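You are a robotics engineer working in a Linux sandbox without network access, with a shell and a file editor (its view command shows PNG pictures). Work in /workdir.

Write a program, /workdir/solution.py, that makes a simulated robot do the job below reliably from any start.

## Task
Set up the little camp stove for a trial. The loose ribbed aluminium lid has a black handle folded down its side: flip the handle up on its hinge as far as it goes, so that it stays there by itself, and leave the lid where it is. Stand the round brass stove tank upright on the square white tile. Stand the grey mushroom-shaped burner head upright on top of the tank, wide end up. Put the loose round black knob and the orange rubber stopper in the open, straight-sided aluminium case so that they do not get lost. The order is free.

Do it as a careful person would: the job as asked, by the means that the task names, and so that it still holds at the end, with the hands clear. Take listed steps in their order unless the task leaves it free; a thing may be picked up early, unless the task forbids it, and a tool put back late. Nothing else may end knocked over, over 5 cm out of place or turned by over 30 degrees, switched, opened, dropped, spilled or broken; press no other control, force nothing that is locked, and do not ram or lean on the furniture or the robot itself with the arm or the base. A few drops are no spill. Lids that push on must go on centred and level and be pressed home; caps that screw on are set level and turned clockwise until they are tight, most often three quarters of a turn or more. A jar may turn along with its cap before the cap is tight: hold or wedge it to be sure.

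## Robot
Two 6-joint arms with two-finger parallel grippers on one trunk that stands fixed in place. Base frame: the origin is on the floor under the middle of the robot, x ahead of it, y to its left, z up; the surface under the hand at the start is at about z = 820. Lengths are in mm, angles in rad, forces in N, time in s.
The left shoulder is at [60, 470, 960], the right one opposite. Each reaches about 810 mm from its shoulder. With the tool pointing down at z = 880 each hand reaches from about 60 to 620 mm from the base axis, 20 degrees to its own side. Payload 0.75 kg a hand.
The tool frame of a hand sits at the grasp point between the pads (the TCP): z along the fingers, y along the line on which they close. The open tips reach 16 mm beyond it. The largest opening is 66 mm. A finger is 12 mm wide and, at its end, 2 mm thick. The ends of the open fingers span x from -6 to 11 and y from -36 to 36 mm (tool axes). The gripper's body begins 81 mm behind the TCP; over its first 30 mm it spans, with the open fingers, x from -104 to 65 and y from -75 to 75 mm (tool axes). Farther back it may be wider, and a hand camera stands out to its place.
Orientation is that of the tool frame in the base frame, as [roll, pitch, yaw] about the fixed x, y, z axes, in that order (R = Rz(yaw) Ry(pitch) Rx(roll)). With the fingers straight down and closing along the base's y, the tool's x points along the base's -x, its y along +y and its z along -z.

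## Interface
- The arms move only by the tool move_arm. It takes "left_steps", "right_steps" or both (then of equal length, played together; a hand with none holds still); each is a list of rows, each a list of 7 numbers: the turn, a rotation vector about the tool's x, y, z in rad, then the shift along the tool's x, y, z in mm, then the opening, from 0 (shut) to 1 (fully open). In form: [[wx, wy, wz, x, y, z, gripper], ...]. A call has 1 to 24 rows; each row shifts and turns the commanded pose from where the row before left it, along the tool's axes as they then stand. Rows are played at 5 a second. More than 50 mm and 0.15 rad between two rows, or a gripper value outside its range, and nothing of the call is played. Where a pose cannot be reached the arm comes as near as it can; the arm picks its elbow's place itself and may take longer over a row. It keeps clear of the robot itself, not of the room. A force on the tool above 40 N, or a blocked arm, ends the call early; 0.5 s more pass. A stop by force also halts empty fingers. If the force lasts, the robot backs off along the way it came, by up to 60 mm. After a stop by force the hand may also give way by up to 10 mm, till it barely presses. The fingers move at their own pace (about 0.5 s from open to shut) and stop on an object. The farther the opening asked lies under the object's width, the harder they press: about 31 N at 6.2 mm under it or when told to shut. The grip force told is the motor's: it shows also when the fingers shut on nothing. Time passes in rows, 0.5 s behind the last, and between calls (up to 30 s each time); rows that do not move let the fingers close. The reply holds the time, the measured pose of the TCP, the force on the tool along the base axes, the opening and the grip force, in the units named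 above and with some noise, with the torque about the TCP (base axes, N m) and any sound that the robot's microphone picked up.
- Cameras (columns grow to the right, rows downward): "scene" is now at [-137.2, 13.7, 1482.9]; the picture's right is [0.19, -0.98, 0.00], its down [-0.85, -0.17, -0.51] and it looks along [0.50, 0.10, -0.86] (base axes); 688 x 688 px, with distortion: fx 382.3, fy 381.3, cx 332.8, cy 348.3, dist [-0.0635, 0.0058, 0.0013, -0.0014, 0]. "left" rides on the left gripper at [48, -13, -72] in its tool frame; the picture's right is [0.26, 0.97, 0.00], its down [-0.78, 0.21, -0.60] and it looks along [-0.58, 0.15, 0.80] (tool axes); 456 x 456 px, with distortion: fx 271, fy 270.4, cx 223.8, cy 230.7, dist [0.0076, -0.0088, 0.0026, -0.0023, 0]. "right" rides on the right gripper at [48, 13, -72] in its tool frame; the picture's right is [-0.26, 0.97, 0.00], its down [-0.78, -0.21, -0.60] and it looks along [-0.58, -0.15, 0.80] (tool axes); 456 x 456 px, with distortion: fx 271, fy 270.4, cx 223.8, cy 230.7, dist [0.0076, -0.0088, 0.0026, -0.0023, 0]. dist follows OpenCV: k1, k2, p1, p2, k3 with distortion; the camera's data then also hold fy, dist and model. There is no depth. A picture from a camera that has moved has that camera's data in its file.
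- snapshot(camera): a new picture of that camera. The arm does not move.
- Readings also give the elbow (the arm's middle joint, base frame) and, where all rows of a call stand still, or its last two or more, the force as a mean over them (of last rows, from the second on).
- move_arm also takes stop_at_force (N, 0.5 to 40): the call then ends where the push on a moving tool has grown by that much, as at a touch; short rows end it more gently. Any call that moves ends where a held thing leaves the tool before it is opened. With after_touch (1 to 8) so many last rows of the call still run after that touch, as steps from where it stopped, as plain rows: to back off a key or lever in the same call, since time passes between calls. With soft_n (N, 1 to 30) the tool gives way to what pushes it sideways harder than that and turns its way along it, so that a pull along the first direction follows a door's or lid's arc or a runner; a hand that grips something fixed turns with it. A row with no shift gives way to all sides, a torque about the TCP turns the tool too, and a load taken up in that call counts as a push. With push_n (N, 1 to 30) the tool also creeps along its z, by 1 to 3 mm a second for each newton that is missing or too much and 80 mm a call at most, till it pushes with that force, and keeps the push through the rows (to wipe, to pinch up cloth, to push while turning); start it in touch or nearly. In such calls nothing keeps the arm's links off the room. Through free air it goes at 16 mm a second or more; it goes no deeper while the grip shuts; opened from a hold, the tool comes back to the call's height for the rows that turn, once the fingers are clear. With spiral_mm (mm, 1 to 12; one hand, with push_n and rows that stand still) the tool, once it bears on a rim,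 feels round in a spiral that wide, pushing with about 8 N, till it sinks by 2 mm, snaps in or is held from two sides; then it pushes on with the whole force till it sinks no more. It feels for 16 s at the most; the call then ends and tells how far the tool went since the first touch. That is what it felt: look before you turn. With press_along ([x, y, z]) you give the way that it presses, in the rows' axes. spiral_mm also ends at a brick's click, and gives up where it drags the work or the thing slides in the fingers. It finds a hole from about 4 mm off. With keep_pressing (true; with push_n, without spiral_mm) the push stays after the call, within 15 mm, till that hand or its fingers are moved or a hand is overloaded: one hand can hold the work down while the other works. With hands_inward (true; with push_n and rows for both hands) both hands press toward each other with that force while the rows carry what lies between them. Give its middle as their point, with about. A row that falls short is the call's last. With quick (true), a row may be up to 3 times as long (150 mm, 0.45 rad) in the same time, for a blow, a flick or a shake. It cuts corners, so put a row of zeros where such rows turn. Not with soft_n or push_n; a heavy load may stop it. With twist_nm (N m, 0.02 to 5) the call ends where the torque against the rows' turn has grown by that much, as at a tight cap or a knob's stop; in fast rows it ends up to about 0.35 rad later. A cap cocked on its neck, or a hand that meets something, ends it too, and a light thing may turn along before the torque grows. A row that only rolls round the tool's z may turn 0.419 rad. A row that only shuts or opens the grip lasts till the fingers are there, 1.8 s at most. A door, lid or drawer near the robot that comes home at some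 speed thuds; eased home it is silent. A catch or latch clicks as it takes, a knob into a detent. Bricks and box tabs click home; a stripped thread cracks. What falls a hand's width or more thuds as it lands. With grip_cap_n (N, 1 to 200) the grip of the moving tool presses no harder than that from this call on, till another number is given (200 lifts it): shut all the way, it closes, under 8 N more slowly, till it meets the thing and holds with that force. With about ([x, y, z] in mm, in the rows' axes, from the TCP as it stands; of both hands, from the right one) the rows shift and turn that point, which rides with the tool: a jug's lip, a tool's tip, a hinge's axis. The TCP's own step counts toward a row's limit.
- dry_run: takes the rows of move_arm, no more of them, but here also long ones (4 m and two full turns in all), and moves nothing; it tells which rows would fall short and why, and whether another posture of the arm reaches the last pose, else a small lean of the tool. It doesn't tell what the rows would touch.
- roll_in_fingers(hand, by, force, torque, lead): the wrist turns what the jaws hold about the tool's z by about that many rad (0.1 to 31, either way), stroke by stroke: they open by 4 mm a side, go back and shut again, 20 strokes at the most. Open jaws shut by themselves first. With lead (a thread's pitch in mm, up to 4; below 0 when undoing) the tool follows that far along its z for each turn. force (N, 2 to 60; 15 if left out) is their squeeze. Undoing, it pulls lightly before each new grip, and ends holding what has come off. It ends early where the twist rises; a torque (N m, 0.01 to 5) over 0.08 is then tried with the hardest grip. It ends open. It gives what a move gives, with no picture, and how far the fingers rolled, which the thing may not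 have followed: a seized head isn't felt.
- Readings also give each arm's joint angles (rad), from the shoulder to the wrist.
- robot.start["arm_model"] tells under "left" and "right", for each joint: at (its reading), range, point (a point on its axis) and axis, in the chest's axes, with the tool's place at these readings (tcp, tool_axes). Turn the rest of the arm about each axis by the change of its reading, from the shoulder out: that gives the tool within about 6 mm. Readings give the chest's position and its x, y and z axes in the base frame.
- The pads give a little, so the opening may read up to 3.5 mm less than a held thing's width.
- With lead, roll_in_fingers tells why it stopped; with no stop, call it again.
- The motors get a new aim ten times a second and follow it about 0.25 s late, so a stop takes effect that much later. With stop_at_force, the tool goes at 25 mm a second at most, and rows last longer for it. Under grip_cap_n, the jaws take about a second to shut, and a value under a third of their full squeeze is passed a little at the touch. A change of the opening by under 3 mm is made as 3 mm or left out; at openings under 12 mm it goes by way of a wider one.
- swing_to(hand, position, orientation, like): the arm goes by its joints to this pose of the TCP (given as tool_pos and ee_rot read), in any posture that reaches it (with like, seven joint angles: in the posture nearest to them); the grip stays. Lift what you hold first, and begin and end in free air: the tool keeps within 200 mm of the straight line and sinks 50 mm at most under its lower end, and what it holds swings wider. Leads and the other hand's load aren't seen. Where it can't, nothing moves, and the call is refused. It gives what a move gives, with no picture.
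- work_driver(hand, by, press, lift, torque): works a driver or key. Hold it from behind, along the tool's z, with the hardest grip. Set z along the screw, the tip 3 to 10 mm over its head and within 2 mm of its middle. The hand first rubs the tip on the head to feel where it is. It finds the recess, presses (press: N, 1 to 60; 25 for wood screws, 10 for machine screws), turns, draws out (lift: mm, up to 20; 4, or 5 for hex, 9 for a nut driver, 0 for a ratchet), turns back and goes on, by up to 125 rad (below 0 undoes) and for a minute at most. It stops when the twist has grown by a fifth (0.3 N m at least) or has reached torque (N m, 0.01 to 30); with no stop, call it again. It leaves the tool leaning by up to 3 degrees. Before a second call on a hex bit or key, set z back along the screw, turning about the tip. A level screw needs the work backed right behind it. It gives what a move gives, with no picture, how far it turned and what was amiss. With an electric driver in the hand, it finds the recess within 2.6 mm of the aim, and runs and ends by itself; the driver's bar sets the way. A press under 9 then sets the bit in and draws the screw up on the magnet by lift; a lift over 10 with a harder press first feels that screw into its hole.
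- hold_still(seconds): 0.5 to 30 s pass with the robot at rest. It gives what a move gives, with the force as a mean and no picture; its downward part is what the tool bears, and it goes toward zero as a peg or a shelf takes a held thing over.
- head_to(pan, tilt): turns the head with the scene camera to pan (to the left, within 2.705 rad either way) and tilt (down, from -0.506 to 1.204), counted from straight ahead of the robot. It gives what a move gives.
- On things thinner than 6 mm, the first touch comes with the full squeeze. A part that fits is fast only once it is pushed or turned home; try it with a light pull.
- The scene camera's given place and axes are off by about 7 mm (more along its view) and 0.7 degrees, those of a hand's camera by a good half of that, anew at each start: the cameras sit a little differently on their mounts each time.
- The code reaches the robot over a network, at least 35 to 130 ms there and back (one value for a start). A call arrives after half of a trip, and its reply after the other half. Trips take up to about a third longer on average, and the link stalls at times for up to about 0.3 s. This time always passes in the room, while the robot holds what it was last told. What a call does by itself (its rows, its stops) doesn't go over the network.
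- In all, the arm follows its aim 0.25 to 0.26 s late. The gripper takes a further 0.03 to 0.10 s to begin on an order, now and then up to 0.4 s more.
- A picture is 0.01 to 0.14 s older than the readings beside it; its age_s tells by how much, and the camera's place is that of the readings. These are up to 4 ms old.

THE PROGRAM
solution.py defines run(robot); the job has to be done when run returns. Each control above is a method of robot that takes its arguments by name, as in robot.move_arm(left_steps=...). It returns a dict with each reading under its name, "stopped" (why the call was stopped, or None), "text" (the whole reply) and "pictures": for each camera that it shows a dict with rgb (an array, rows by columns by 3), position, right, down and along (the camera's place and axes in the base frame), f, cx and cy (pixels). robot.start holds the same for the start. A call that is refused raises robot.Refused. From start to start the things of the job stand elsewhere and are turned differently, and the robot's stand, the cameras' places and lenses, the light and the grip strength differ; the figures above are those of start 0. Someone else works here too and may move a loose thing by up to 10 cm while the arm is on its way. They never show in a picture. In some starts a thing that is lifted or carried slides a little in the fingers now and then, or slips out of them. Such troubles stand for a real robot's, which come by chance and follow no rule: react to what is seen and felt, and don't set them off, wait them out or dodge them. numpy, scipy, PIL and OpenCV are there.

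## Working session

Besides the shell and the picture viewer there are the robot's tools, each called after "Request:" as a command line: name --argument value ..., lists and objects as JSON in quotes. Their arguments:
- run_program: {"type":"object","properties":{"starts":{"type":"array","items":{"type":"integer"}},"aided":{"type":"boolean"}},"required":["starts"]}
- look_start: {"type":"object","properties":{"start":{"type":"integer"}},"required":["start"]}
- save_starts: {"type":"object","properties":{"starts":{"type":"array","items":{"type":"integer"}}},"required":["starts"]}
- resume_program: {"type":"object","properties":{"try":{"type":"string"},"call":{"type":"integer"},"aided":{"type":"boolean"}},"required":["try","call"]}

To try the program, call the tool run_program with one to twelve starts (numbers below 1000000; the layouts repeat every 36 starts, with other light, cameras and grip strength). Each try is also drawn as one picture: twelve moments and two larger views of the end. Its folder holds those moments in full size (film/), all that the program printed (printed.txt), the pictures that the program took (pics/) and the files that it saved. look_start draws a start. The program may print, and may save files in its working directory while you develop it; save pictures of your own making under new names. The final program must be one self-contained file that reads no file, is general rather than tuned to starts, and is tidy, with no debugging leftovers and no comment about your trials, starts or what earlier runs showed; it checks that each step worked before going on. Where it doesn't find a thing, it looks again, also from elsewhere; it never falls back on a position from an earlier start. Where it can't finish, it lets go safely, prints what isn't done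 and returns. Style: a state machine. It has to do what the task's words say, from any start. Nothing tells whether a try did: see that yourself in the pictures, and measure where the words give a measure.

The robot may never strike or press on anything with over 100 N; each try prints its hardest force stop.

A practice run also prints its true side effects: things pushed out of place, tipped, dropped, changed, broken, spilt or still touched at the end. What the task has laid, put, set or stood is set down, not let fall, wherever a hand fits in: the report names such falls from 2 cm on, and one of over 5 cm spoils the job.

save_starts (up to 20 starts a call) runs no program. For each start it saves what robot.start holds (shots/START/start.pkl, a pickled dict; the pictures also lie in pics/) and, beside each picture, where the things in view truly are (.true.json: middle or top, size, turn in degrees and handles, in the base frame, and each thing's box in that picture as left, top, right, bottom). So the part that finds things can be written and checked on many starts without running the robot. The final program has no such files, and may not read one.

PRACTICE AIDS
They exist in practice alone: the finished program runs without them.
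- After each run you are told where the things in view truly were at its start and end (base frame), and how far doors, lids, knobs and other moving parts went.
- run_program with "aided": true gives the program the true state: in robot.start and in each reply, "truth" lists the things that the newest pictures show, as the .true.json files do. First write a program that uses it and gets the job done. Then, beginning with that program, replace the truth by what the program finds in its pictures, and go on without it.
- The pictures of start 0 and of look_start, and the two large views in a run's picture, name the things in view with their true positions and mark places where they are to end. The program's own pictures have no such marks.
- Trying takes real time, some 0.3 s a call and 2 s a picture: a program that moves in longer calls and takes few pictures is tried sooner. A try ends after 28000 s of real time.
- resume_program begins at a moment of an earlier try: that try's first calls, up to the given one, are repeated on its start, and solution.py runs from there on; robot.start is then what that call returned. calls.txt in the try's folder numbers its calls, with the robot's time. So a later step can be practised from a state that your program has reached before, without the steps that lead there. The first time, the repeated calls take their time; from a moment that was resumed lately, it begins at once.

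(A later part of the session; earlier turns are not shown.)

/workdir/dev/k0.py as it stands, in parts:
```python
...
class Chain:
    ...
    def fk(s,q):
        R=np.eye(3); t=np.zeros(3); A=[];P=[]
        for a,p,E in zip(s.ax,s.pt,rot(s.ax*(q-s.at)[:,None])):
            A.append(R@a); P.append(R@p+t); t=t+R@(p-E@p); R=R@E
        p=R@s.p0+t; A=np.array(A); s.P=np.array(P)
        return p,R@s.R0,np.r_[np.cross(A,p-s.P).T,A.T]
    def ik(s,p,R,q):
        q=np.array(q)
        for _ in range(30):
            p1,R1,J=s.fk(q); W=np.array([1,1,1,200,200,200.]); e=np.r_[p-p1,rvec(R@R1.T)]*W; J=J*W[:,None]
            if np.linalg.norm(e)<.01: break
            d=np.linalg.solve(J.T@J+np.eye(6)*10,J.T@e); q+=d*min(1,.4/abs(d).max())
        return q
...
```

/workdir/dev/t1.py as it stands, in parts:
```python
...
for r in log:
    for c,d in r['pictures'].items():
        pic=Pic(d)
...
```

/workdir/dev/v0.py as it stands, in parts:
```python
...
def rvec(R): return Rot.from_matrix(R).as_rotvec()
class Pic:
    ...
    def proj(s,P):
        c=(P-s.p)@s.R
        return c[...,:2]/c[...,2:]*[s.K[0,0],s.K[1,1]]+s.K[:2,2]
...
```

Request:
run_program --starts '[0,1,2,4,7,9]' --aided true

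```text
start 0: the program ran to its end; ended at 116 s after 104 calls; force stops 0; side effects: ribbed tin handle was not taken as far as it goes; picture: runs/006_start0/film.png
truly, at the start (base frame, mm): stove case handle middle [338.0, -112.0, 860.0], turned to -0.0 degrees (shut 0.0, open 90.0); stove knob middle [276.0, -152.0, 829.0], turned -54.0 degrees; ribbed stove case middle [410.0, 80.0, 857.0], turned -90.0 degrees; rubber stopper middle [324.0, 62.0, 833.0], turned 178.0 degrees; small brass stove tank middle [262.0, -49.0, 853.0], turned 86.0 degrees; glue drip tile middle [365.0, 348.0, 823.0], turned -160.0 degrees; stove burner head middle [351.0, 210.0, 845.0], turned 55.0 degrees; ribbed stove case cover middle [390.0, -100.0, 849.0], turned -90.0 degrees; pump plunger middle [530.0, 0.0, 830.0], slid to 0.0 (shut 0.0, open 90.0); brass hand pump middle [530.0, 70.0, 830.0], turned 90.0 degrees; wire brush middle [450.0, -320.0, 840.0], turned -82.0 degrees; lighter trigger middle [574.0, -9.0, 829.0], slid to -0.0 (shut 0.0, open 9.0); filler cap middle [563.0, 397.0, 968.0], turned -90.0 degrees; long gas lighter middle [586.0, -33.0, 829.0], turned -90.0 degrees; fuel valve wheel middle [654.0, 324.0, 989.0], turned to 0.0 degrees (shut 0.0, open 180.0)
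truly, at the end (base frame, mm): stove case handle middle [338.0, -112.0, 860.0], turned to -0.0 degrees (shut 0.0, open 90.0); stove knob middle [276.0, -152.0, 829.0], turned -54.0 degrees; ribbed stove case middle [410.0, 80.0, 857.0], turned -90.0 degrees; rubber stopper middle [324.0, 62.0, 833.0], turned 178.0 degrees; small brass stove tank middle [262.0, -49.0, 853.0], turned 86.0 degrees; glue drip tile middle [365.0, 348.0, 823.0], turned -160.0 degrees; stove burner head middle [351.0, 210.0, 845.0], turned 55.0 degrees; brass hand pump middle [530.0, 70.0, 830.0], turned 90.0 degrees; wire brush middle [450.0, -320.0, 840.0], turned -82.0 degrees; pump plunger middle [530.0, 0.0, 830.0], slid to 0.0 (shut 0.0, open 90.0); ribbed stove case cover middle [390.0, -100.0, 849.0], turned -90.0 degrees; long gas lighter middle [586.0, -33.0, 829.0], turned -90.0 degrees; lighter trigger middle [574.0, -9.0, 829.0], slid to -0.0 (shut 0.0, open 9.0); lantern bail middle [670.0, 358.0, 1003.0], turned to -0.0 degrees (shut 0.0, open 160.0); pressure lantern middle [640.0, 400.0, 1052.0], turned -90.0 degrees; plywood work stand middle [650.0, 381.0, 852.0], turned -84.0 degrees
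truly, parts that move: stove case handle turns from 0 (shut) to 90 (open) degrees: -0 at the start, -0 to -0 on the way, -0 at the end; pump plunger slides from 0 (shut) to 90 (open) mm: 0 at the start, 0 to 0 on the way, 0 at the end; lighter trigger slides from 0 (shut) to 9 (open) mm: -0 at the start, -0 to -0 on the way, -0 at the end; fuel valve wheel turns from 0 (shut) to 180 (open) degrees: 0 at the start, 0 to 0 on the way, 0 at the end; generator jam nut turns from 0 (shut) to 1440 (open) degrees: 0 at the start, 0 to 0 on the way, 0 at the end; lantern bail turns from 0 (shut) to 160 (open) degrees: -0 at the start, -0 to -0 on the way, -0 at the end

start 1: the program ran to its end; ended at 118 s after 104 calls; force stops 0; side effects: ribbed tin handle was not taken as far as it goes; picture: runs/006_start1/film.png
truly, at the start (base frame, mm): stove case handle middle [338.0, -211.0, 860.0], turned to -0.0 degrees (shut 0.0, open 90.0); stove knob middle [295.0, -179.0, 829.0], turned 124.0 degrees; ribbed stove case middle [402.0, 42.0, 857.0], turned -83.0 degrees; rubber stopper middle [332.0, -87.0, 833.0], turned -157.0 degrees; small brass stove tank middle [267.0, -92.0, 853.0], turned -2.0 degrees; glue drip tile middle [432.0, 281.0, 823.0], turned 71.0 degrees; stove burner head middle [257.0, 67.0, 845.0], turned -84.0 degrees; ribbed stove case cover middle [390.0, -200.0, 849.0], turned -90.0 degrees; brass hand pump middle [530.0, -30.0, 830.0], turned 90.0 degrees; filler cap middle [563.0, 297.0, 968.0], turned -90.0 degrees; pump plunger middle [530.0, -100.0, 830.0], slid to 0.0 (shut 0.0, open 90.0); wire brush middle [450.0, -420.0, 840.0], turned -82.0 degrees; fuel valve wheel middle [654.0, 224.0, 989.0], turned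 to 0.0 degrees (shut 0.0, open 180.0); lighter trigger middle [574.0, -109.0, 829.0], slid to -0.0 (shut 0.0, open 9.0); long gas lighter middle [586.0, -133.0, 829.0], turned -90.0 degrees; looped generator tube middle [630.0, 296.0, 1069.0], turned -90.0 degrees
truly, at the end (base frame, mm): stove case handle middle [338.0, -211.0, 860.0], turned to -0.0 degrees (shut 0.0, open 90.0); stove knob middle [295.0, -179.0, 829.0], turned 124.0 degrees; ribbed stove case middle [402.0, 42.0, 857.0], turned -83.0 degrees; rubber stopper middle [332.0, -87.0, 833.0], turned -157.0 degrees; small brass stove tank middle [267.0, -92.0, 853.0], turned -2.0 degrees; glue drip tile middle [432.0, 281.0, 823.0], turned 71.0 degrees; stove burner head middle [257.0, 67.0, 845.0], turned -84.0 degrees; ribbed stove case cover middle [390.0, -200.0, 849.0], turned -90.0 degrees; wire brush middle [450.0, -420.0, 840.0], turned -82.0 degrees; brass hand pump middle [530.0, -30.0, 830.0], turned 90.0 degrees; pump plunger middle [530.0, -100.0, 830.0], slid to 0.0 (shut 0.0, open 90.0); filler cap middle [563.0, 297.0, 968.0], turned -90.0 degrees; lighter trigger middle [574.0, -109.0, 829.0], slid to -0.0 (shut 0.0, open 9.0); long gas lighter middle [586.0, -133.0, 829.0], turned -90.0 degrees; fuel valve wheel middle [654.0, 224.0, 989.0], turned to 0.0 degrees (shut 0.0, open 180.0)
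truly, parts that move: stove case handle turns from 0 (shut) to 90 (open) degrees: -0 at the start, -0 to -0 on the way, -0 at the end; pump plunger slides from 0 (shut) to 90 (open) mm: 0 at the start, 0 to 0 on the way, 0 at the end; fuel valve wheel turns from 0 (shut) to 180 (open) degrees: 0 at the start, 0 to 0 on the way, 0 at the end; lighter trigger slides from 0 (shut) to 9 (open) mm: -0 at the start, -0 to -0 on the way, -0 at the end; generator jam nut turns from 0 (shut) to 1440 (open) degrees: 0 at the start, 0 to 0 on the way, 0 at the end; lantern bail turns from 0 (shut) to 160 (open) degrees: -0 at the start, -0 to -0 on the way, -0 at the end
left [ 257.   67. 1000.] t: 72.5
left_tool_pos: [257.0, 67.2, 984.7]
left_ee_rot: [-3.142, -0.024, 2.026]
left_wrist_force: [-2.6, 1.1, -9.6]
left_ft_torque: [-0.38, -0.17, 0.02]
left_finger_gap: 65.9
left_grasp_force: 0.1
left_joint angles: [1.117, 0.34, 0.0, 1.36, 0.0, 1.468, 0.0]
left_elbow: [129.0, 330.2, 1223.0]
right_tool_pos: [257.4, -327.3, 1058.9]
right_ee_rot: [3.141, -0.005, -2.833]
right_wrist_force: [3.2, 1.9, 0.4]
right_ft_torque: [0.06, -0.02, -0.02]
right_finger_gap: 65.9
right_grasp_force: 0.0
right_joint angles: [0.625, -0.377, 0.0, 1.955, 0.002, 1.571, 0.314]
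right_elbow: [14.9, -502.1, 1261.0]
left joints allow a turn about the tool's z of: [2.967, -2.967]
chest position: [-0.1, 0.1, 960.2]
chest axes: [[1.0, 0.0, 0.0], [0.0, 1.0, 0.0], [0.0, 0.0, 1.0]]
head pan, tilt: [0.072, 1.101]

start 2: the program ran to its end; ended at 117 s after 104 calls; force stops 0; side effects: ribbed tin handle was not taken as far as it goes; picture: runs/006_start2/film.png
truly, at the start (base frame, mm): stove case handle middle [388.0, -112.0, 860.0], turned to -0.0 degrees (shut 0.0, open 90.0); stove knob middle [306.0, -125.0, 829.0], turned -38.0 degrees; ribbed stove case middle [440.0, 85.0, 857.0], turned -55.0 degrees; rubber stopper middle [322.0, 152.0, 833.0], turned -174.0 degrees; small brass stove tank middle [301.0, 30.0, 853.0], turned 28.0 degrees; glue drip tile middle [493.0, 252.0, 823.0], turned -94.0 degrees; stove burner head middle [302.0, 312.0, 845.0], turned 133.0 degrees; ribbed stove case cover middle [440.0, -100.0, 849.0], turned -90.0 degrees; filler cap middle [613.0, 397.0, 968.0], turned -90.0 degrees; looped generator tube middle [680.0, 396.0, 1069.0], turned -90.0 degrees; fuel valve wheel middle [704.0, 324.0, 989.0], turned to 0.0 degrees (shut 0.0, open 180.0); brass hand pump middle [580.0, 70.0, 830.0], turned 90.0 degrees; lantern mantle middle [701.0, 381.0, 1088.0], turned -90.0 degrees; lantern bail middle [720.0, 358.0, 1003.0], turned to -0.0 degrees (shut 0.0, open 160.0); lantern mantle middle [701.0, 424.0, 1089.0], turned -90.0 degrees; pump plunger middle [580.0, 0.0, 830.0], slid to 0.0 (shut 0.0, open 90.0)
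truly, at the end (base frame, mm): stove case handle middle [388.0, -112.0, 860.0], turned to -0.0 degrees (shut 0.0, open 90.0); stove knob middle [306.0, -125.0, 829.0], turned -38.0 degrees; ribbed stove case middle [440.0, 85.0, 857.0], turned -55.0 degrees; rubber stopper middle [322.0, 152.0, 833.0], turned -174.0 degrees; small brass stove tank middle [301.0, 30.0, 853.0], turned 28.0 degrees; glue drip tile middle [493.0, 252.0, 823.0], turned -94.0 degrees; stove burner head middle [302.0, 312.0, 845.0], turned 133.0 degrees; wire brush middle [500.0, -320.0, 840.0], turned -82.0 degrees; filler cap middle [613.0, 397.0, 968.0], turned -90.0 degrees; ribbed stove case cover middle [440.0, -100.0, 849.0], turned -90.0 degrees; brass hand pump middle [580.0, 70.0, 830.0], turned 90.0 degrees; fuel valve wheel middle [704.0, 324.0, 989.0], turned to 0.0 degrees (shut 0.0, open 180.0); pressure lantern middle [690.0, 400.0, 1052.0], turned -90.0 degrees; looped generator tube middle [680.0, 396.0, 1069.0], turned -90.0 degrees; plywood work stand middle [700.0, 381.0, 852.0], turned -84.0 degrees; lantern bail middle [720.0, 358.0, 1003.0], turned to -0.0 degrees (shut 0.0, open 160.0)
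truly, parts that move: stove case handle turns from 0 (shut) to 90 (open) degrees: -0 at the start, -0 to -0 on the way, -0 at the end; fuel valve wheel turns from 0 (shut) to 180 (open) degrees: 0 at the start, 0 to 0 on the way, 0 at the end; lantern bail turns from 0 (shut) to 160 (open) degrees: -0 at the start, -0 to -0 on the way, -0 at the end; pump plunger slides from 0 (shut) to 90 (open) mm: 0 at the start, 0 to 0 on the way, 0 at the end; lighter trigger slides from 0 (shut) to 9 (open) mm: -0 at the start, -0 to -0 on the way, -0 at the end; generator jam nut turns from 0 (shut) to 1440 (open) degrees: 0 at the start, 0 to 0 on the way, 0 at the end

start 4: the program ran to its end; ended at 116 s after 104 calls; force stops 0; side effects: ribbed tin handle was not taken as far as it goes; picture: runs/006_start4/film.png
truly, at the start (base frame, mm): stove case handle middle [338.0, -161.0, 860.0], turned to -0.0 degrees (shut 0.0, open 90.0); stove knob middle [281.0, -115.0, 829.0], turned 99.0 degrees; ribbed stove case middle [420.0, 106.0, 857.0], turned -6.0 degrees; rubber stopper middle [300.0, 57.0, 833.0], turned -9.0 degrees; small brass stove tank middle [296.0, -15.0, 853.0], turned -46.0 degrees; glue drip tile middle [346.0, 338.0, 823.0], turned 134.0 degrees; stove burner head middle [288.0, 185.0, 845.0], turned 54.0 degrees; ribbed stove case cover middle [390.0, -150.0, 849.0], turned -90.0 degrees; brass hand pump middle [530.0, 20.0, 830.0], turned 90.0 degrees; pump plunger middle [530.0, -50.0, 830.0], slid to 0.0 (shut 0.0, open 90.0); filler cap middle [563.0, 347.0, 968.0], turned -90.0 degrees; lighter trigger middle [574.0, -59.0, 829.0], slid to -0.0 (shut 0.0, open 9.0); long gas lighter middle [586.0, -83.0, 829.0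], turned -90.0 degrees; fuel valve wheel middle [654.0, 274.0, 989.0], turned to 0.0 degrees (shut 0.0, open 180.0); looped generator tube middle [630.0, 346.0, 1069.0], turned -90.0 degrees; lantern mantle middle [651.0, 331.0, 1088.0], turned -90.0 degrees
truly, at the end (base frame, mm): stove case handle middle [338.0, -161.0, 860.0], turned to -0.0 degrees (shut 0.0, open 90.0); stove knob middle [281.0, -115.0, 829.0], turned 99.0 degrees; ribbed stove case middle [420.0, 106.0, 857.0], turned -6.0 degrees; rubber stopper middle [300.0, 57.0, 833.0], turned -9.0 degrees; small brass stove tank middle [296.0, -15.0, 853.0], turned -46.0 degrees; glue drip tile middle [346.0, 338.0, 823.0], turned 134.0 degrees; stove burner head middle [288.0, 185.0, 845.0], turned 54.0 degrees; ribbed stove case cover middle [390.0, -150.0, 849.0], turned -90.0 degrees; wire brush middle [450.0, -370.0, 840.0], turned -82.0 degrees; brass hand pump middle [530.0, 20.0, 830.0], turned 90.0 degrees; pump plunger middle [530.0, -50.0, 830.0], slid to 0.0 (shut 0.0, open 90.0); fuel valve wheel middle [654.0, 274.0, 989.0], turned to 0.0 degrees (shut 0.0, open 180.0); long gas lighter middle [586.0, -83.0, 829.0], turned -90.0 degrees; lighter trigger middle [574.0, -59.0, 829.0], slid to -0.0 (shut 0.0, open 9.0); pressure lantern middle [640.0, 350.0, 1052.0], turned -90.0 degrees; looped generator tube middle [630.0, 346.0, 1069.0], turned -90.0 degrees
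truly, parts that move: stove case handle turns from 0 (shut) to 90 (open) degrees: -0 at the start, -0 to -0 on the way, -0 at the end; pump plunger slides from 0 (shut) to 90 (open) mm: 0 at the start, 0 to 0 on the way, 0 at the end; lighter trigger slides from 0 (shut) to 9 (open) mm: -0 at the start, -0 to -0 on the way, -0 at the end; fuel valve wheel turns from 0 (shut) to 180 (open) degrees: 0 at the start, 0 to 0 on the way, 0 at the end; generator jam nut turns from 0 (shut) to 1440 (open) degrees: 0 at the start, 0 to 0 on the way, 0 at the end; lantern bail turns from 0 (shut) to 160 (open) degrees: -0 at the start, -0 to -0 on the way, -0 at the end

start 7: the program ran to its end; ended at 116 s after 104 calls; force stops 0; side effects: ribbed tin handle was not taken as far as it goes; picture: runs/006_start7/film.png
truly, at the start (base frame, mm): stove case handle middle [338.0, -112.0, 860.0], turned to -0.0 degrees (shut 0.0, open 90.0); stove knob middle [242.0, -129.0, 829.0], turned -159.0 degrees; ribbed stove case middle [372.0, 28.0, 857.0], turned 2.0 degrees; rubber stopper middle [239.0, 126.0, 833.0], turned -23.0 degrees; small brass stove tank middle [253.0, 29.0, 853.0], turned -49.0 degrees; glue drip tile middle [416.0, 216.0, 823.0], turned 90.0 degrees; stove burner head middle [319.0, 154.0, 845.0], turned -28.0 degrees; ribbed stove case cover middle [390.0, -100.0, 849.0], turned -90.0 degrees; brass hand pump middle [530.0, 70.0, 830.0], turned 90.0 degrees; pump plunger middle [530.0, 0.0, 830.0], slid to 0.0 (shut 0.0, open 90.0); wire brush middle [450.0, -320.0, 840.0], turned -82.0 degrees; lighter trigger middle [574.0, -9.0, 829.0], slid to -0.0 (shut 0.0, open 9.0); filler cap middle [563.0, 397.0, 968.0],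 turned -90.0 degrees; long gas lighter middle [586.0, -33.0, 829.0], turned -90.0 degrees; fuel valve wheel middle [654.0, 324.0, 989.0], turned to 0.0 degrees (shut 0.0, open 180.0)
truly, at the end (base frame, mm): stove case handle middle [338.0, -112.0, 860.0], turned to -0.0 degrees (shut 0.0, open 90.0); stove knob middle [242.0, -129.0, 829.0], turned -159.0 degrees; ribbed stove case middle [372.0, 28.0, 857.0], turned 2.0 degrees; rubber stopper middle [239.0, 126.0, 833.0], turned -23.0 degrees; small brass stove tank middle [253.0, 29.0, 853.0], turned -49.0 degrees; glue drip tile middle [416.0, 216.0, 823.0], turned 90.0 degrees; stove burner head middle [319.0, 154.0, 845.0], turned -28.0 degrees; brass hand pump middle [530.0, 70.0, 830.0], turned 90.0 degrees; ribbed stove case cover middle [390.0, -100.0, 849.0], turned -90.0 degrees; wire brush middle [450.0, -320.0, 840.0], turned -82.0 degrees; pump plunger middle [530.0, 0.0, 830.0], slid to 0.0 (shut 0.0, open 90.0); long gas lighter middle [586.0, -33.0, 829.0], turned -90.0 degrees; lighter trigger middle [574.0, -9.0, 829.0], slid to -0.0 (shut 0.0, open 9.0); fuel valve wheel middle [654.0, 324.0, 989.0], turned to 0.0 degrees (shut 0.0, open 180.0); lantern bail middle [670.0, 358.0, 1003.0], turned to -0.0 degrees (shut 0.0, open 160.0); plywood work stand middle [650.0, 381.0, 852.0], turned -84.0 degrees
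truly, parts that move: stove case handle turns from 0 (shut) to 90 (open) degrees: -0 at the start, -0 to -0 on the way, -0 at the end; pump plunger slides from 0 (shut) to 90 (open) mm: 0 at the start, 0 to 0 on the way, 0 at the end; lighter trigger slides from 0 (shut) to 9 (open) mm: -0 at the start, -0 to -0 on the way, -0 at the end; fuel valve wheel turns from 0 (shut) to 180 (open) degrees: 0 at the start, 0 to 0 on the way, 0 at the end; generator jam nut turns from 0 (shut) to 1440 (open) degrees: 0 at the start, 0 to 0 on the way, 0 at the end; lantern bail turns from 0 (shut) to 160 (open) degrees: -0 at the start, -0 to -0 on the way, -0 at the end

start 9: the program ran to its end; ended at 120 s after 104 calls; force stops 0; side effects: ribbed tin handle was not taken as far as it goes; picture: runs/006_start9/film.png
truly, at the start (base frame, mm): stove case handle middle [338.0, -211.0, 860.0], turned to -0.0 degrees (shut 0.0, open 90.0); stove knob middle [254.0, -181.0, 829.0], turned 102.0 degrees; ribbed stove case middle [384.0, -11.0, 857.0], turned -7.0 degrees; rubber stopper middle [271.0, -3.0, 833.0], turned 142.0 degrees; small brass stove tank middle [250.0, -78.0, 853.0], turned -9.0 degrees; glue drip tile middle [295.0, 230.0, 823.0], turned 117.0 degrees; stove burner head middle [357.0, 118.0, 845.0], turned -113.0 degrees; ribbed stove case cover middle [390.0, -200.0, 849.0], turned -90.0 degrees; brass hand pump middle [530.0, -30.0, 830.0], turned 90.0 degrees; filler cap middle [563.0, 297.0, 968.0], turned -90.0 degrees; pump plunger middle [530.0, -100.0, 830.0], slid to 0.0 (shut 0.0, open 90.0); fuel valve wheel middle [654.0, 224.0, 989.0], turned to 0.0 degrees (shut 0.0, open 180.0); looped generator tube middle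 [630.0, 296.0, 1069.0], turned -90.0 degrees; lighter trigger middle [574.0, -109.0, 829.0], slid to -0.0 (shut 0.0, open 9.0); long gas lighter middle [586.0, -133.0, 829.0], turned -90.0 degrees; wire brush middle [450.0, -420.0, 840.0], turned -82.0 degrees
truly, at the end (base frame, mm): stove case handle middle [338.0, -211.0, 860.0], turned to -0.0 degrees (shut 0.0, open 90.0); stove knob middle [254.0, -181.0, 829.0], turned 102.0 degrees; ribbed stove case middle [384.0, -11.0, 857.0], turned -7.0 degrees; rubber stopper middle [271.0, -3.0, 833.0], turned 142.0 degrees; small brass stove tank middle [308.0, -113.0, 853.0], turned -6.0 degrees; glue drip tile middle [295.0, 230.0, 823.0], turned 117.0 degrees; stove burner head middle [357.0, 118.0, 845.0], turned -113.0 degrees; brass hand pump middle [530.0, -30.0, 830.0], turned 90.0 degrees; ribbed stove case cover middle [390.0, -200.0, 849.0], turned -90.0 degrees; pump plunger middle [530.0, -100.0, 830.0], slid to 0.0 (shut 0.0, open 90.0); wire brush middle [450.0, -420.0, 840.0], turned -82.0 degrees; long gas lighter middle [586.0, -133.0, 829.0], turned -90.0 degrees; lighter trigger middle [574.0, -109.0, 829.0], slid to -0.0 (shut 0.0, open 9.0); lantern bail middle [670.0, 258.0, 1003.0], turned to -0.0 degrees (shut 0.0, open 160.0); pressure lantern middle [640.0, 300.0, 1052.0], turned -90.0 degrees; looped generator tube middle [630.0, 296.0, 1069.0], turned -90.0 degrees
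truly, parts that move: stove case handle turns from 0 (shut) to 90 (open) degrees: -0 at the start, -0 to -0 on the way, -0 at the end; pump plunger slides from 0 (shut) to 90 (open) mm: 0 at the start, 0 to 0 on the way, 0 at the end; fuel valve wheel turns from 0 (shut) to 180 (open) degrees: 0 at the start, 0 to 0 on the way, 0 at the end; lighter trigger slides from 0 (shut) to 9 (open) mm: -0 at the start, -0 to -0 on the way, -0 at the end; generator jam nut turns from 0 (shut) to 1440 (open) degrees: 0 at the start, 0 to 0 on the way, 0 at the end; lantern bail turns from 0 (shut) to 160 (open) degrees: -0 at the start, -0 to -0 on the way, -0 at the end
```

```bash
ls /workdir/runs
```

```text
003_start0
004_start0
005_start0
006_start0
006_start1
006_start2
006_start4
006_start7
006_start9
```

```bash
cd /workdir/dev; cat > t2.py <<'E'
import pickle
from k0 import *
np.set_printoptions(linewidth=200,suppress=True,precision=1)
for s in (0,1):
    st,log,mv=pickle.load(open(f'../runs/006_start{s}/log.pkl','rb'))
    ch={h:Chain(st,h) for h in('left','right')}; qp={h:ch[h].at for h in ch}
    E=[]
    for i,(h,p,R,r) in enumerate(mv):
        q=np.array(r[h+'_joint angles'])[ch[h].k]; p1,R1,J=ch[h].fk(q); E.append(p1-r[h+'_tool_pos'])
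        qc=ch[h].ik(p,R,q)
        if (s==0 and (i<12 or 28<i<60)): print(i,h[0],'dq',np.round((q-qp[h])*1e3).astype(int),'q-qc',np.round((q-qc)*1e3).astype(int),'err',r[h+'_tool_pos']-p,'F',r[h+'_wrist_force'])
        qp[h]=q
    print('fk',np.mean(E,0),np.std(E,0))
E
python3 t2.py
```

```text
0 l dq [-434 -519  716    5 -196 -745] q-qc [-5 10 -2  5  4 -6] err [ 0.8  0.  -1.4] F [9.1, -8.1, 5.9]
1 r dq [-444 -597  746    7 -155 -757] q-qc [ -9   5   2   7  -3 -13] err [ 1.  -0.1 -1.9] F [8.4, 8.4, 4.3]
2 r dq [ 370  465 -302   -5 -168 -284] q-qc [-2 -9  5  2  3  3] err [-0.6 -2.3  2.2] F [-7.1, -11.3, -3.2]
3 r dq [   2   63  141    0 -222   -4] q-qc [  0 -11 -10   2   3  -1] err [1.1 2.4 7.3] F [0.4, 0.9, 5.9]
4 r dq [  0   3  19   0 -19 992] q-qc [  0 -14  -1   1   0  -9] err [0.3 0.8 5.4] F [0.9, 2.5, 6.9]
5 r dq [    2     5     0    -2     2 -1987] q-qc [ 2 -9  0  1  2  3] err [-0.2  0.2  3.6] F [-3.2, -5.2, 0.5]
6 r dq [ -63  212 -333    0  120 1692] q-qc [  3 -14   8  -1  -4  -4] err [-1.8 -0.3  4.1] F [-11.5, -14.1, -2.5]
7 r dq [  -2  221 -339    0  417    0] q-qc [  1 -10   1  -1  -1  -4] err [-0.6  0.5  4.6] F [-12.7, -16.0, -3.9]
8 r dq [ -105  -483   828     3 -1111  -693] q-qc [ 5 22 -9  3 10  3] err [-1.6  2.2 -7.5] F [9.7, 12.5, -2.9]
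9 r dq [ 315  143 -403   -8  529    0] q-qc [ -3 -15   5  -5   3   3] err [ 1.2 -2.6  5.7] F [-6.6, -13.9, -4.1]
10 r dq [  -2 -166  452   -9 -557   10] q-qc [  5  20  -7 -14   8  13] err [-0.1  0.3 -6.7] F [8.2, 13.3, -2.7]
11 r dq [   8  192 -395    9  471 1184] q-qc [  4 -14  11  -6  -7  -3] err [-1.8 -0.9  3.2] F [-7.7, -13.2, -2.2]
29 l dq [  0   0  46   0 -66   0] q-qc [-3  3 -7  9  8 -8] err [ 0.1 -1.   1.3] F [5.5, -6.1, 3.2]
30 l dq [  0   0  10   0 -16   0] q-qc [-3  0 -6  9  4 -8] err [ 0.1 -0.8  2.1] F [4.8, -4.5, 4.7]
31 l dq [  0   0  10   0 -14   0] q-qc [-3 -4 -6  9  3 -8] err [ 0.2 -1.2  3.4] F [3.4, -4.6, 4.8]
32 l dq [  0   0   9   0 -10   0] q-qc [-3 -7 -6  9  5 -8] err [-0.2 -0.8  4.4] F [2.1, -2.6, 5.7]
33 l dq [  0   0   9   0 -13   0] q-qc [ -3 -11  -5   9   5  -8] err [-0.1 -0.7  6. ] F [1.3, -2.3, 5.5]
34 l dq [0 0 0 0 6 0] q-qc [-3 -7  3  9 -2 -8] err [-1.   0.2  1.7] F [-5.2, 3.2, -2.1]
35 l dq [-2  0  0  0  8 -1] q-qc [-5 -4 12  9 -6 -9] err [-1.8  1.7 -2.2] F [-7.3, 5.5, -4.7]
36 l dq [ 0  0 -9  0 14  0] q-qc [-5  0 13  9 -5 -9] err [-1.8  1.9 -3.7] F [-5.7, 4.9, -5.4]
37 l dq [ 0  0 -9  0 12  0] q-qc [-5  3 13  9 -5 -9] err [-1.7  1.8 -5.4] F [-3.6, 3.6, -6.8]
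38 l dq [ 0  0 -8  0 13  0] q-qc [-5  6 15  9 -5 -9] err [-1.8  1.9 -6.3] F [-2.5, 2.5, -6.6]
39 l dq [ 0  0 -2  0 -2  0] q-qc [-5  3  3  9  6 -9] err [-1.5  1.5 -2.1] F [-0.6, 1.9, -2.0]
40 l dq [  0   0   5   0 -16   0] q-qc [-5  0 -1  9  2 -9] err [-0.1  0.3  0.4] F [6.4, -5.3, 4.5]
41 l dq [  0   0   5   0 -10   0] q-qc [-5 -4 -6  9  5 -9] err [ 0.6 -0.2  3. ] F [3.7, -3.7, 5.0]
42 l dq [  0   0  11   0 -12   0] q-qc [-5 -7 -4  9  5 -9] err [0.  0.  4.3] F [2.4, -1.5, 4.7]
43 l dq [  0   0   9   0 -14   0] q-qc [ -5 -11  -3   9   4  -9] err [0.2 0.1 5.3] F [2.8, -2.5, 5.7]
44 l dq [ 0  0  7  0 -2  0] q-qc [ -9  -6  -3   9   4 -13] err [1.2 0.9 3.6] F [4.5, -2.4, 5.6]
45 l dq [ 4  0  3  0 -2  1] q-qc [ -8  -2  -6   9   3 -15] err [1.5 0.7 2.1] F [5.1, -4.1, 4.8]
46 l dq [ 5  0 12  0 -3  4] q-qc [ -7   3   0   9   2 -15] err [ 0.3  1.3 -1.1] F [8.3, -6.3, 3.6]
47 l dq [ 4  0  6  0 -2  3] q-qc [ -6   7   0   9   2 -15] err [ 0.4  1.  -2.6] F [9.0, -7.1, 2.5]
48 l dq [3 0 3 0 0 4] q-qc [ -7  12  -4   9   3 -15] err [ 0.7  0.7 -3.6] F [10.4, -7.2, 1.4]
49 l dq [0 0 0 0 0 0] q-qc [ -3   7   3   9   2 -11] err [-1.3  0.6 -3.6] F [4.3, -3.1, 0.2]
50 l dq [-2  0  0  0  0  0] q-qc [-2  3  9  9  0 -8] err [-2.6  1.1 -3.5] F [-4.1, 3.0, -3.2]
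51 l dq [-1  0 -5  0  0 -2] q-qc [ 1 -2 10  9 -2 -6] err [-3.1  0.2 -1.9] F [-6.9, 5.7, -4.8]
52 l dq [-4  0 -5  0  0 -3] q-qc [ 0 -6 11  9 -3 -6] err [-3.   0.6 -0.2] F [-8.4, 6.1, -5.1]
53 l dq [-5  0 -6  0  2 -6] q-qc [ -1 -11  12   9  -3  -8] err [-2.7  0.9  1.3] F [-9.5, 7.9, -3.3]
54 l dq [ 0  0 -1  0  0  0] q-qc [ -5  -6   4   9  -1 -12] err [-0.6  0.9  1.4] F [-4.4, 4.7, -1.5]
55 l dq [2 0 1 0 0 0] q-qc [ -6  -2  -1   9   0 -15] err [1.  0.6 1.4] F [5.0, -3.0, 2.3]
56 l dq [3 0 7 0 0 4] q-qc [ -7   3   0   9   2 -15] err [ 0.   1.  -0.9] F [7.8, -6.3, 2.9]
57 l dq [4 0 6 0 0 3] q-qc [ -6   7   0   9   4 -15] err [ 0.7  0.9 -2.1] F [8.9, -7.4, 2.3]
58 l dq [ 3  0  5  0 -2  4] q-qc [ -7  12  -2   9   3 -15] err [ 0.8  0.7 -3.6] F [9.6, -8.2, 2.8]
59 l dq [ 5 -2  0  0 -2  5] q-qc [ -6   6   4   9   0 -14] err [-0.4  1.5 -3.6] F [6.1, -4.5, 0.2]
fk [ 0.  -0.  -0.1] [0.3 0.2 0.2]
fk [-0.2  0.1  0.2] [0.3 0.3 0.3]
```

```bash
cd /workdir/dev; cat > t3.py <<'E'
import pickle
from v0 import *
from PIL import Image
np.set_printoptions(linewidth=200,suppress=True,precision=1)
st,log=pickle.load(open('../runs/005_start0/log.pkl','rb'))
ims=[]
for c,r,s in log:
    if c!='right': continue
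    pic=Pic(s['pictures'][c]); Rt=Rot.from_euler('xyz',r[c+'_ee_rot']).as_matrix(); pt=np.array(r[c+'_tool_pos'])
    print(r[c+'_finger_gap'],(pic.p-pt)@Rt, np.round(np.degrees(rvec(Rt.T@pic.R)),2))
    im=(np.clip(pic.rgb/90.,0,1)**.7*255).astype(np.uint8)
    im=cv2.resize(im[150:],None,fx=2,fy=2,interpolation=cv2.INTER_CUBIC)
    for k in range(0,456,50):
        cv2.line(im,(2*k,0),(2*k,8),(255,0,0)); cv2.putText(im,str(k),(2*k,20),0,.4,(255,0,0))
        if k>=150: cv2.line(im,(0,2*k-300),(8,2*k-300),(255,0,0)); cv2.putText(im,str(k),(10,2*k-296),0,.4,(255,0,0))
    ims.append(im)
Image.fromarray(np.vstack([np.hstack([ims[0],ims[1]]),np.hstack([ims[2],ims[4]])])).save('../tmp/a.png')
ims=[]
for i in (2,3,4,6):
    pic=Pic(log[i][2]['pictures']['left']); im=(np.clip(pic.rgb/130.,0,1)**.7*255).astype(np.uint8)
    ims.append(cv2.resize(im[70:290,125:275],None,fx=3,fy=3,interpolation=cv2.INTER_CUBIC))
Image.fromarray(np.hstack(ims)).save('../tmp/b.png')
E
python3 t3.py
```

```text
65.9 [ 48.1  12.3 -72.4] [-25.7 -33.3 100.8]
49.9 [ 48.4  12.4 -72.6] [-25.6 -33.4 100.8]
33.1 [ 48.2  12.2 -72.7] [-25.7 -33.2 100.8]
16.0 [ 48.1  12.3 -72.9] [-25.6 -33.4 100.8]
0.0 [ 47.9  12.4 -72.6] [-25.6 -33.3 100.8]
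```

View /workdir/tmp/a.png

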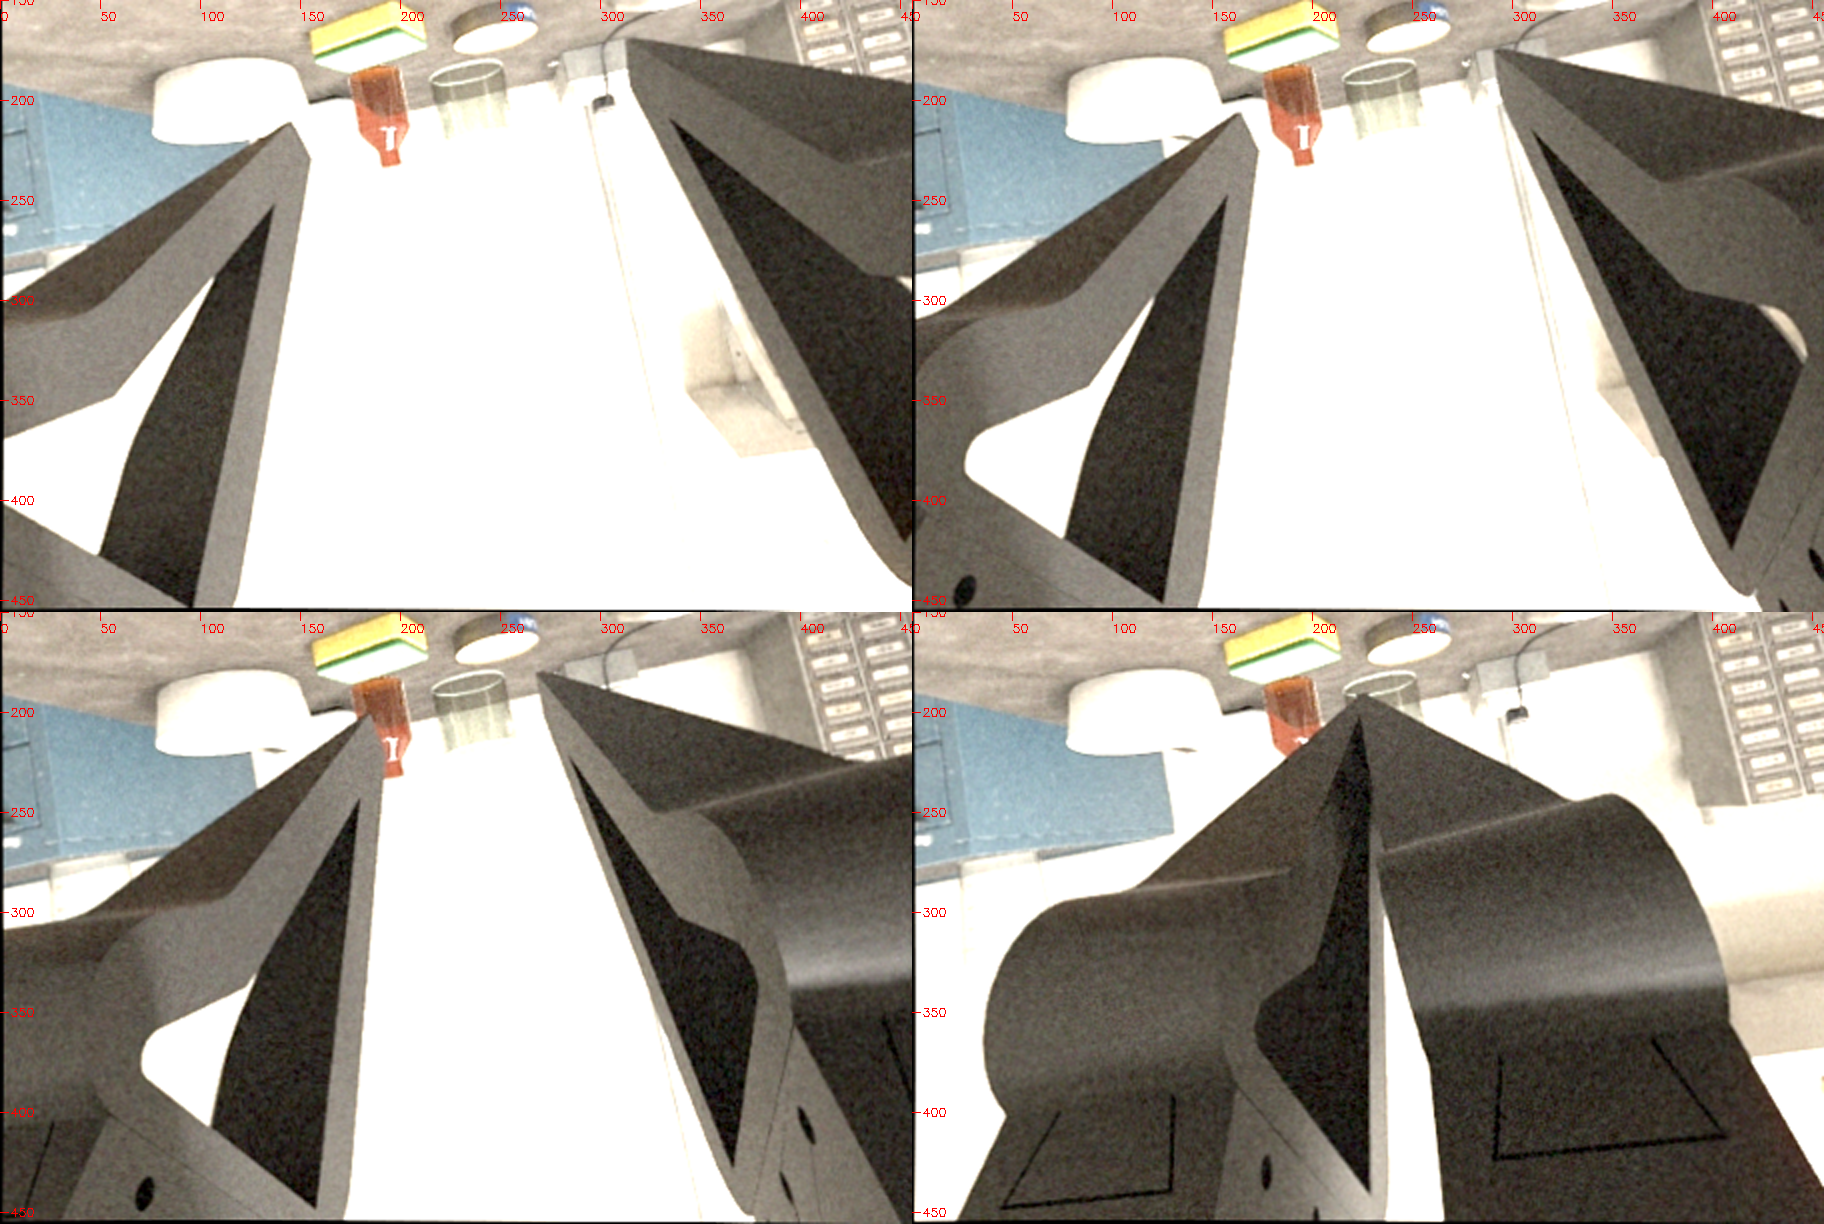

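View /workdir/tmp/b.png

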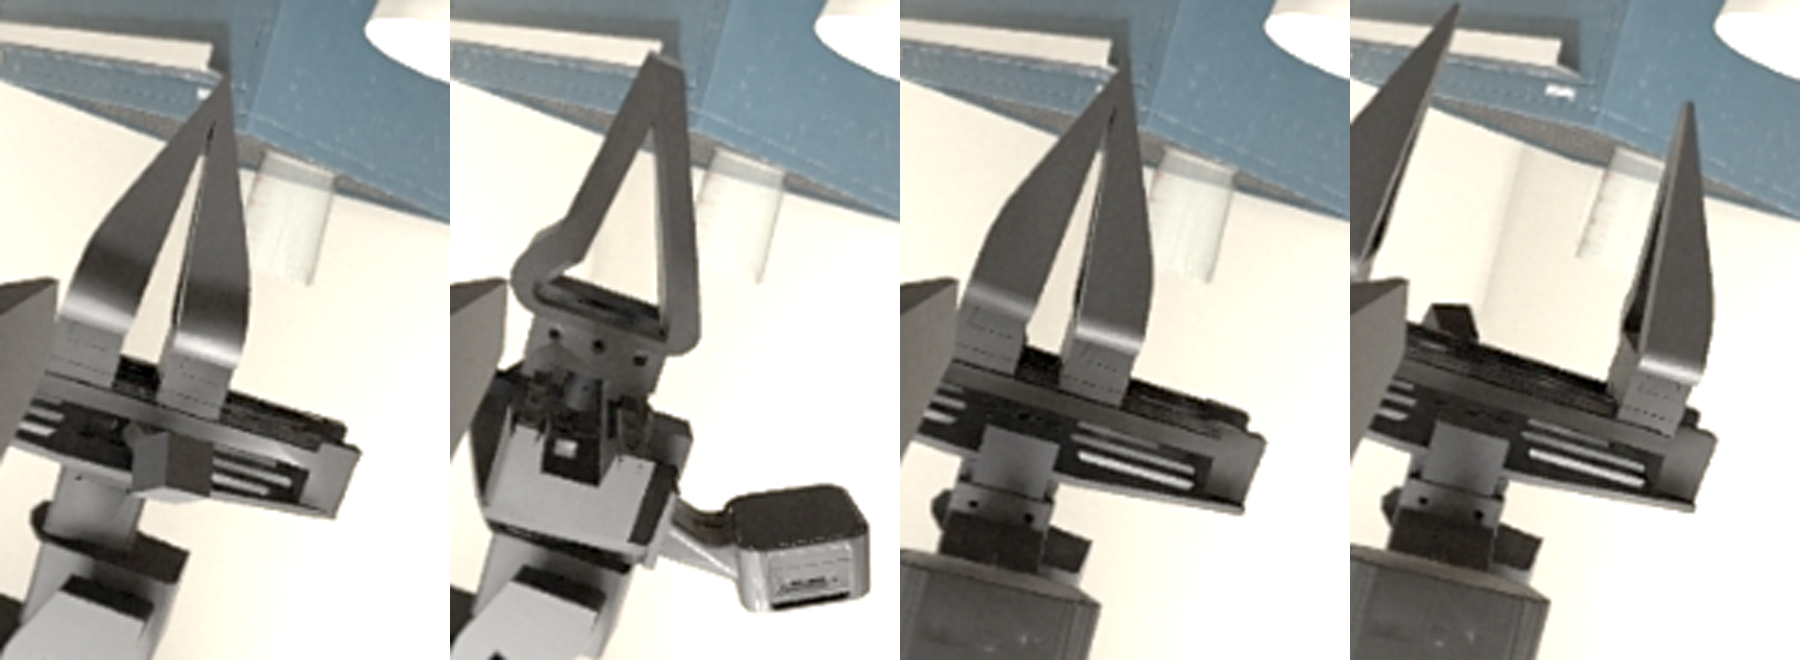

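```bash
cd /workdir/dev; cat > t4.py <<'E'
import pickle
from v0 import *
from scipy.optimize import least_squares
np.set_printoptions(linewidth=200,suppress=True,precision=2)
st,log=pickle.load(open('../runs/005_start0/log.pkl','rb'))
c,r,s=log[-5]; pic=Pic(s['pictures'][c]); Rt=Rot.from_euler('xyz',r[c+'_ee_rot']).as_matrix(); pt=np.array(r[c+'_tool_pos'])
pic.p=(pic.p-pt)@Rt; pic.R=Rt.T@pic.R; p0=pic.p.copy()
a,b,c_,d=65.9,49.9,33.1,0
O={'tipf':[(-1,a,290,123),(-1,b,328,113),(-1,c_,369,101),(1,a,627,39),(1,b,585,49),(1,c_,538,59)],
'tipb':[(-1,a,310,159),(-1,b,347,150),(-1,c_,386,136),(1,a,630,88),(1,b,588,96),(1,c_,543,100)],
'apex':[(-1,a,275,203),(-1,b,316,193),(-1,c_,360,184),(1,a,670,117),(1,b,620,128),(1,c_,569,142)],
'holeb':[(-1,b,251,605),(-1,c_,316,596),(-1,d,459,582),(1,b,820,550),(1,c_,733,557)],
'kink':[(-1,a,115,396),(-1,b,177,385),(-1,c_,248,374),(-1,d,400,352),(1,a,868,273),(1,b,775,288),(1,c_,680,304)],
'kn_in':[(-1,a,92,313),(-1,b,157,297),(-1,c_,226,285),(-1,d,378,258),(1,a,845,163),(1,b,755,180),(1,c_,660,200),(1,d,471,243)],
'kn_out':[(-1,c_,85,305),(-1,d,220,277),(1,c_,850,150),(1,d,660,188)],
'base_out':[(-1,d,95,503),(1,d,817,405)],'base_in':[(-1,d,322,470),(1,d,510,425),(-1,c_,108,500),(1,c_,793,410)],'kn_max':[(-1,d,72,440),(1,d,808,340)],'kn_top':[(-1,d,150,288),(1,d,705,183)],
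'back_end':[(-1,a,238,590),(1,a,880,560),(1,b,838,590)]}
def res(x):
    pic.p=p0+[0,x[0],0]; e=[]
    for P,o in zip(x[1:].reshape(-1,3),O.values()):
        for sg,g,u,v in o: e+=list(pic.proj(np.array([P[0],sg*(P[1]+g/2),P[2]]))-[(u+.5)/2-.5,(v+.5)/2+149.5])
    return np.array(e)
r=least_squares(res,np.r_[0,np.tile([0,3,-20.],len(O))],loss='soft_l1')
print(r.x[0],np.std(r.fun))
for k,P in zip(O,r.x[1:].reshape(-1,3)): print(k,P)
E
python3 t4.py
```

```text
-0.6658995458760119 2.505103694634136
tipf [ 1.44 -0.32 17.47]
tipb [-7.44 -0.94 16.47]
apex [-4.98  1.29  0.52]
holeb [-23.24   6.44 -52.05]
kink [  3.02   5.52 -39.75]
kn_in [ 11.6    5.23 -34.73]
kn_out [ 12.38  22.34 -33.88]
base_out [ 12.06  25.11 -55.04]
base_in [ 13.07   6.53 -55.48]
kn_max [ 16.36  25.04 -53.08]
kn_top [ 18.1   23.92 -40.22]
back_end [-46.42  13.78 -47.23]
```

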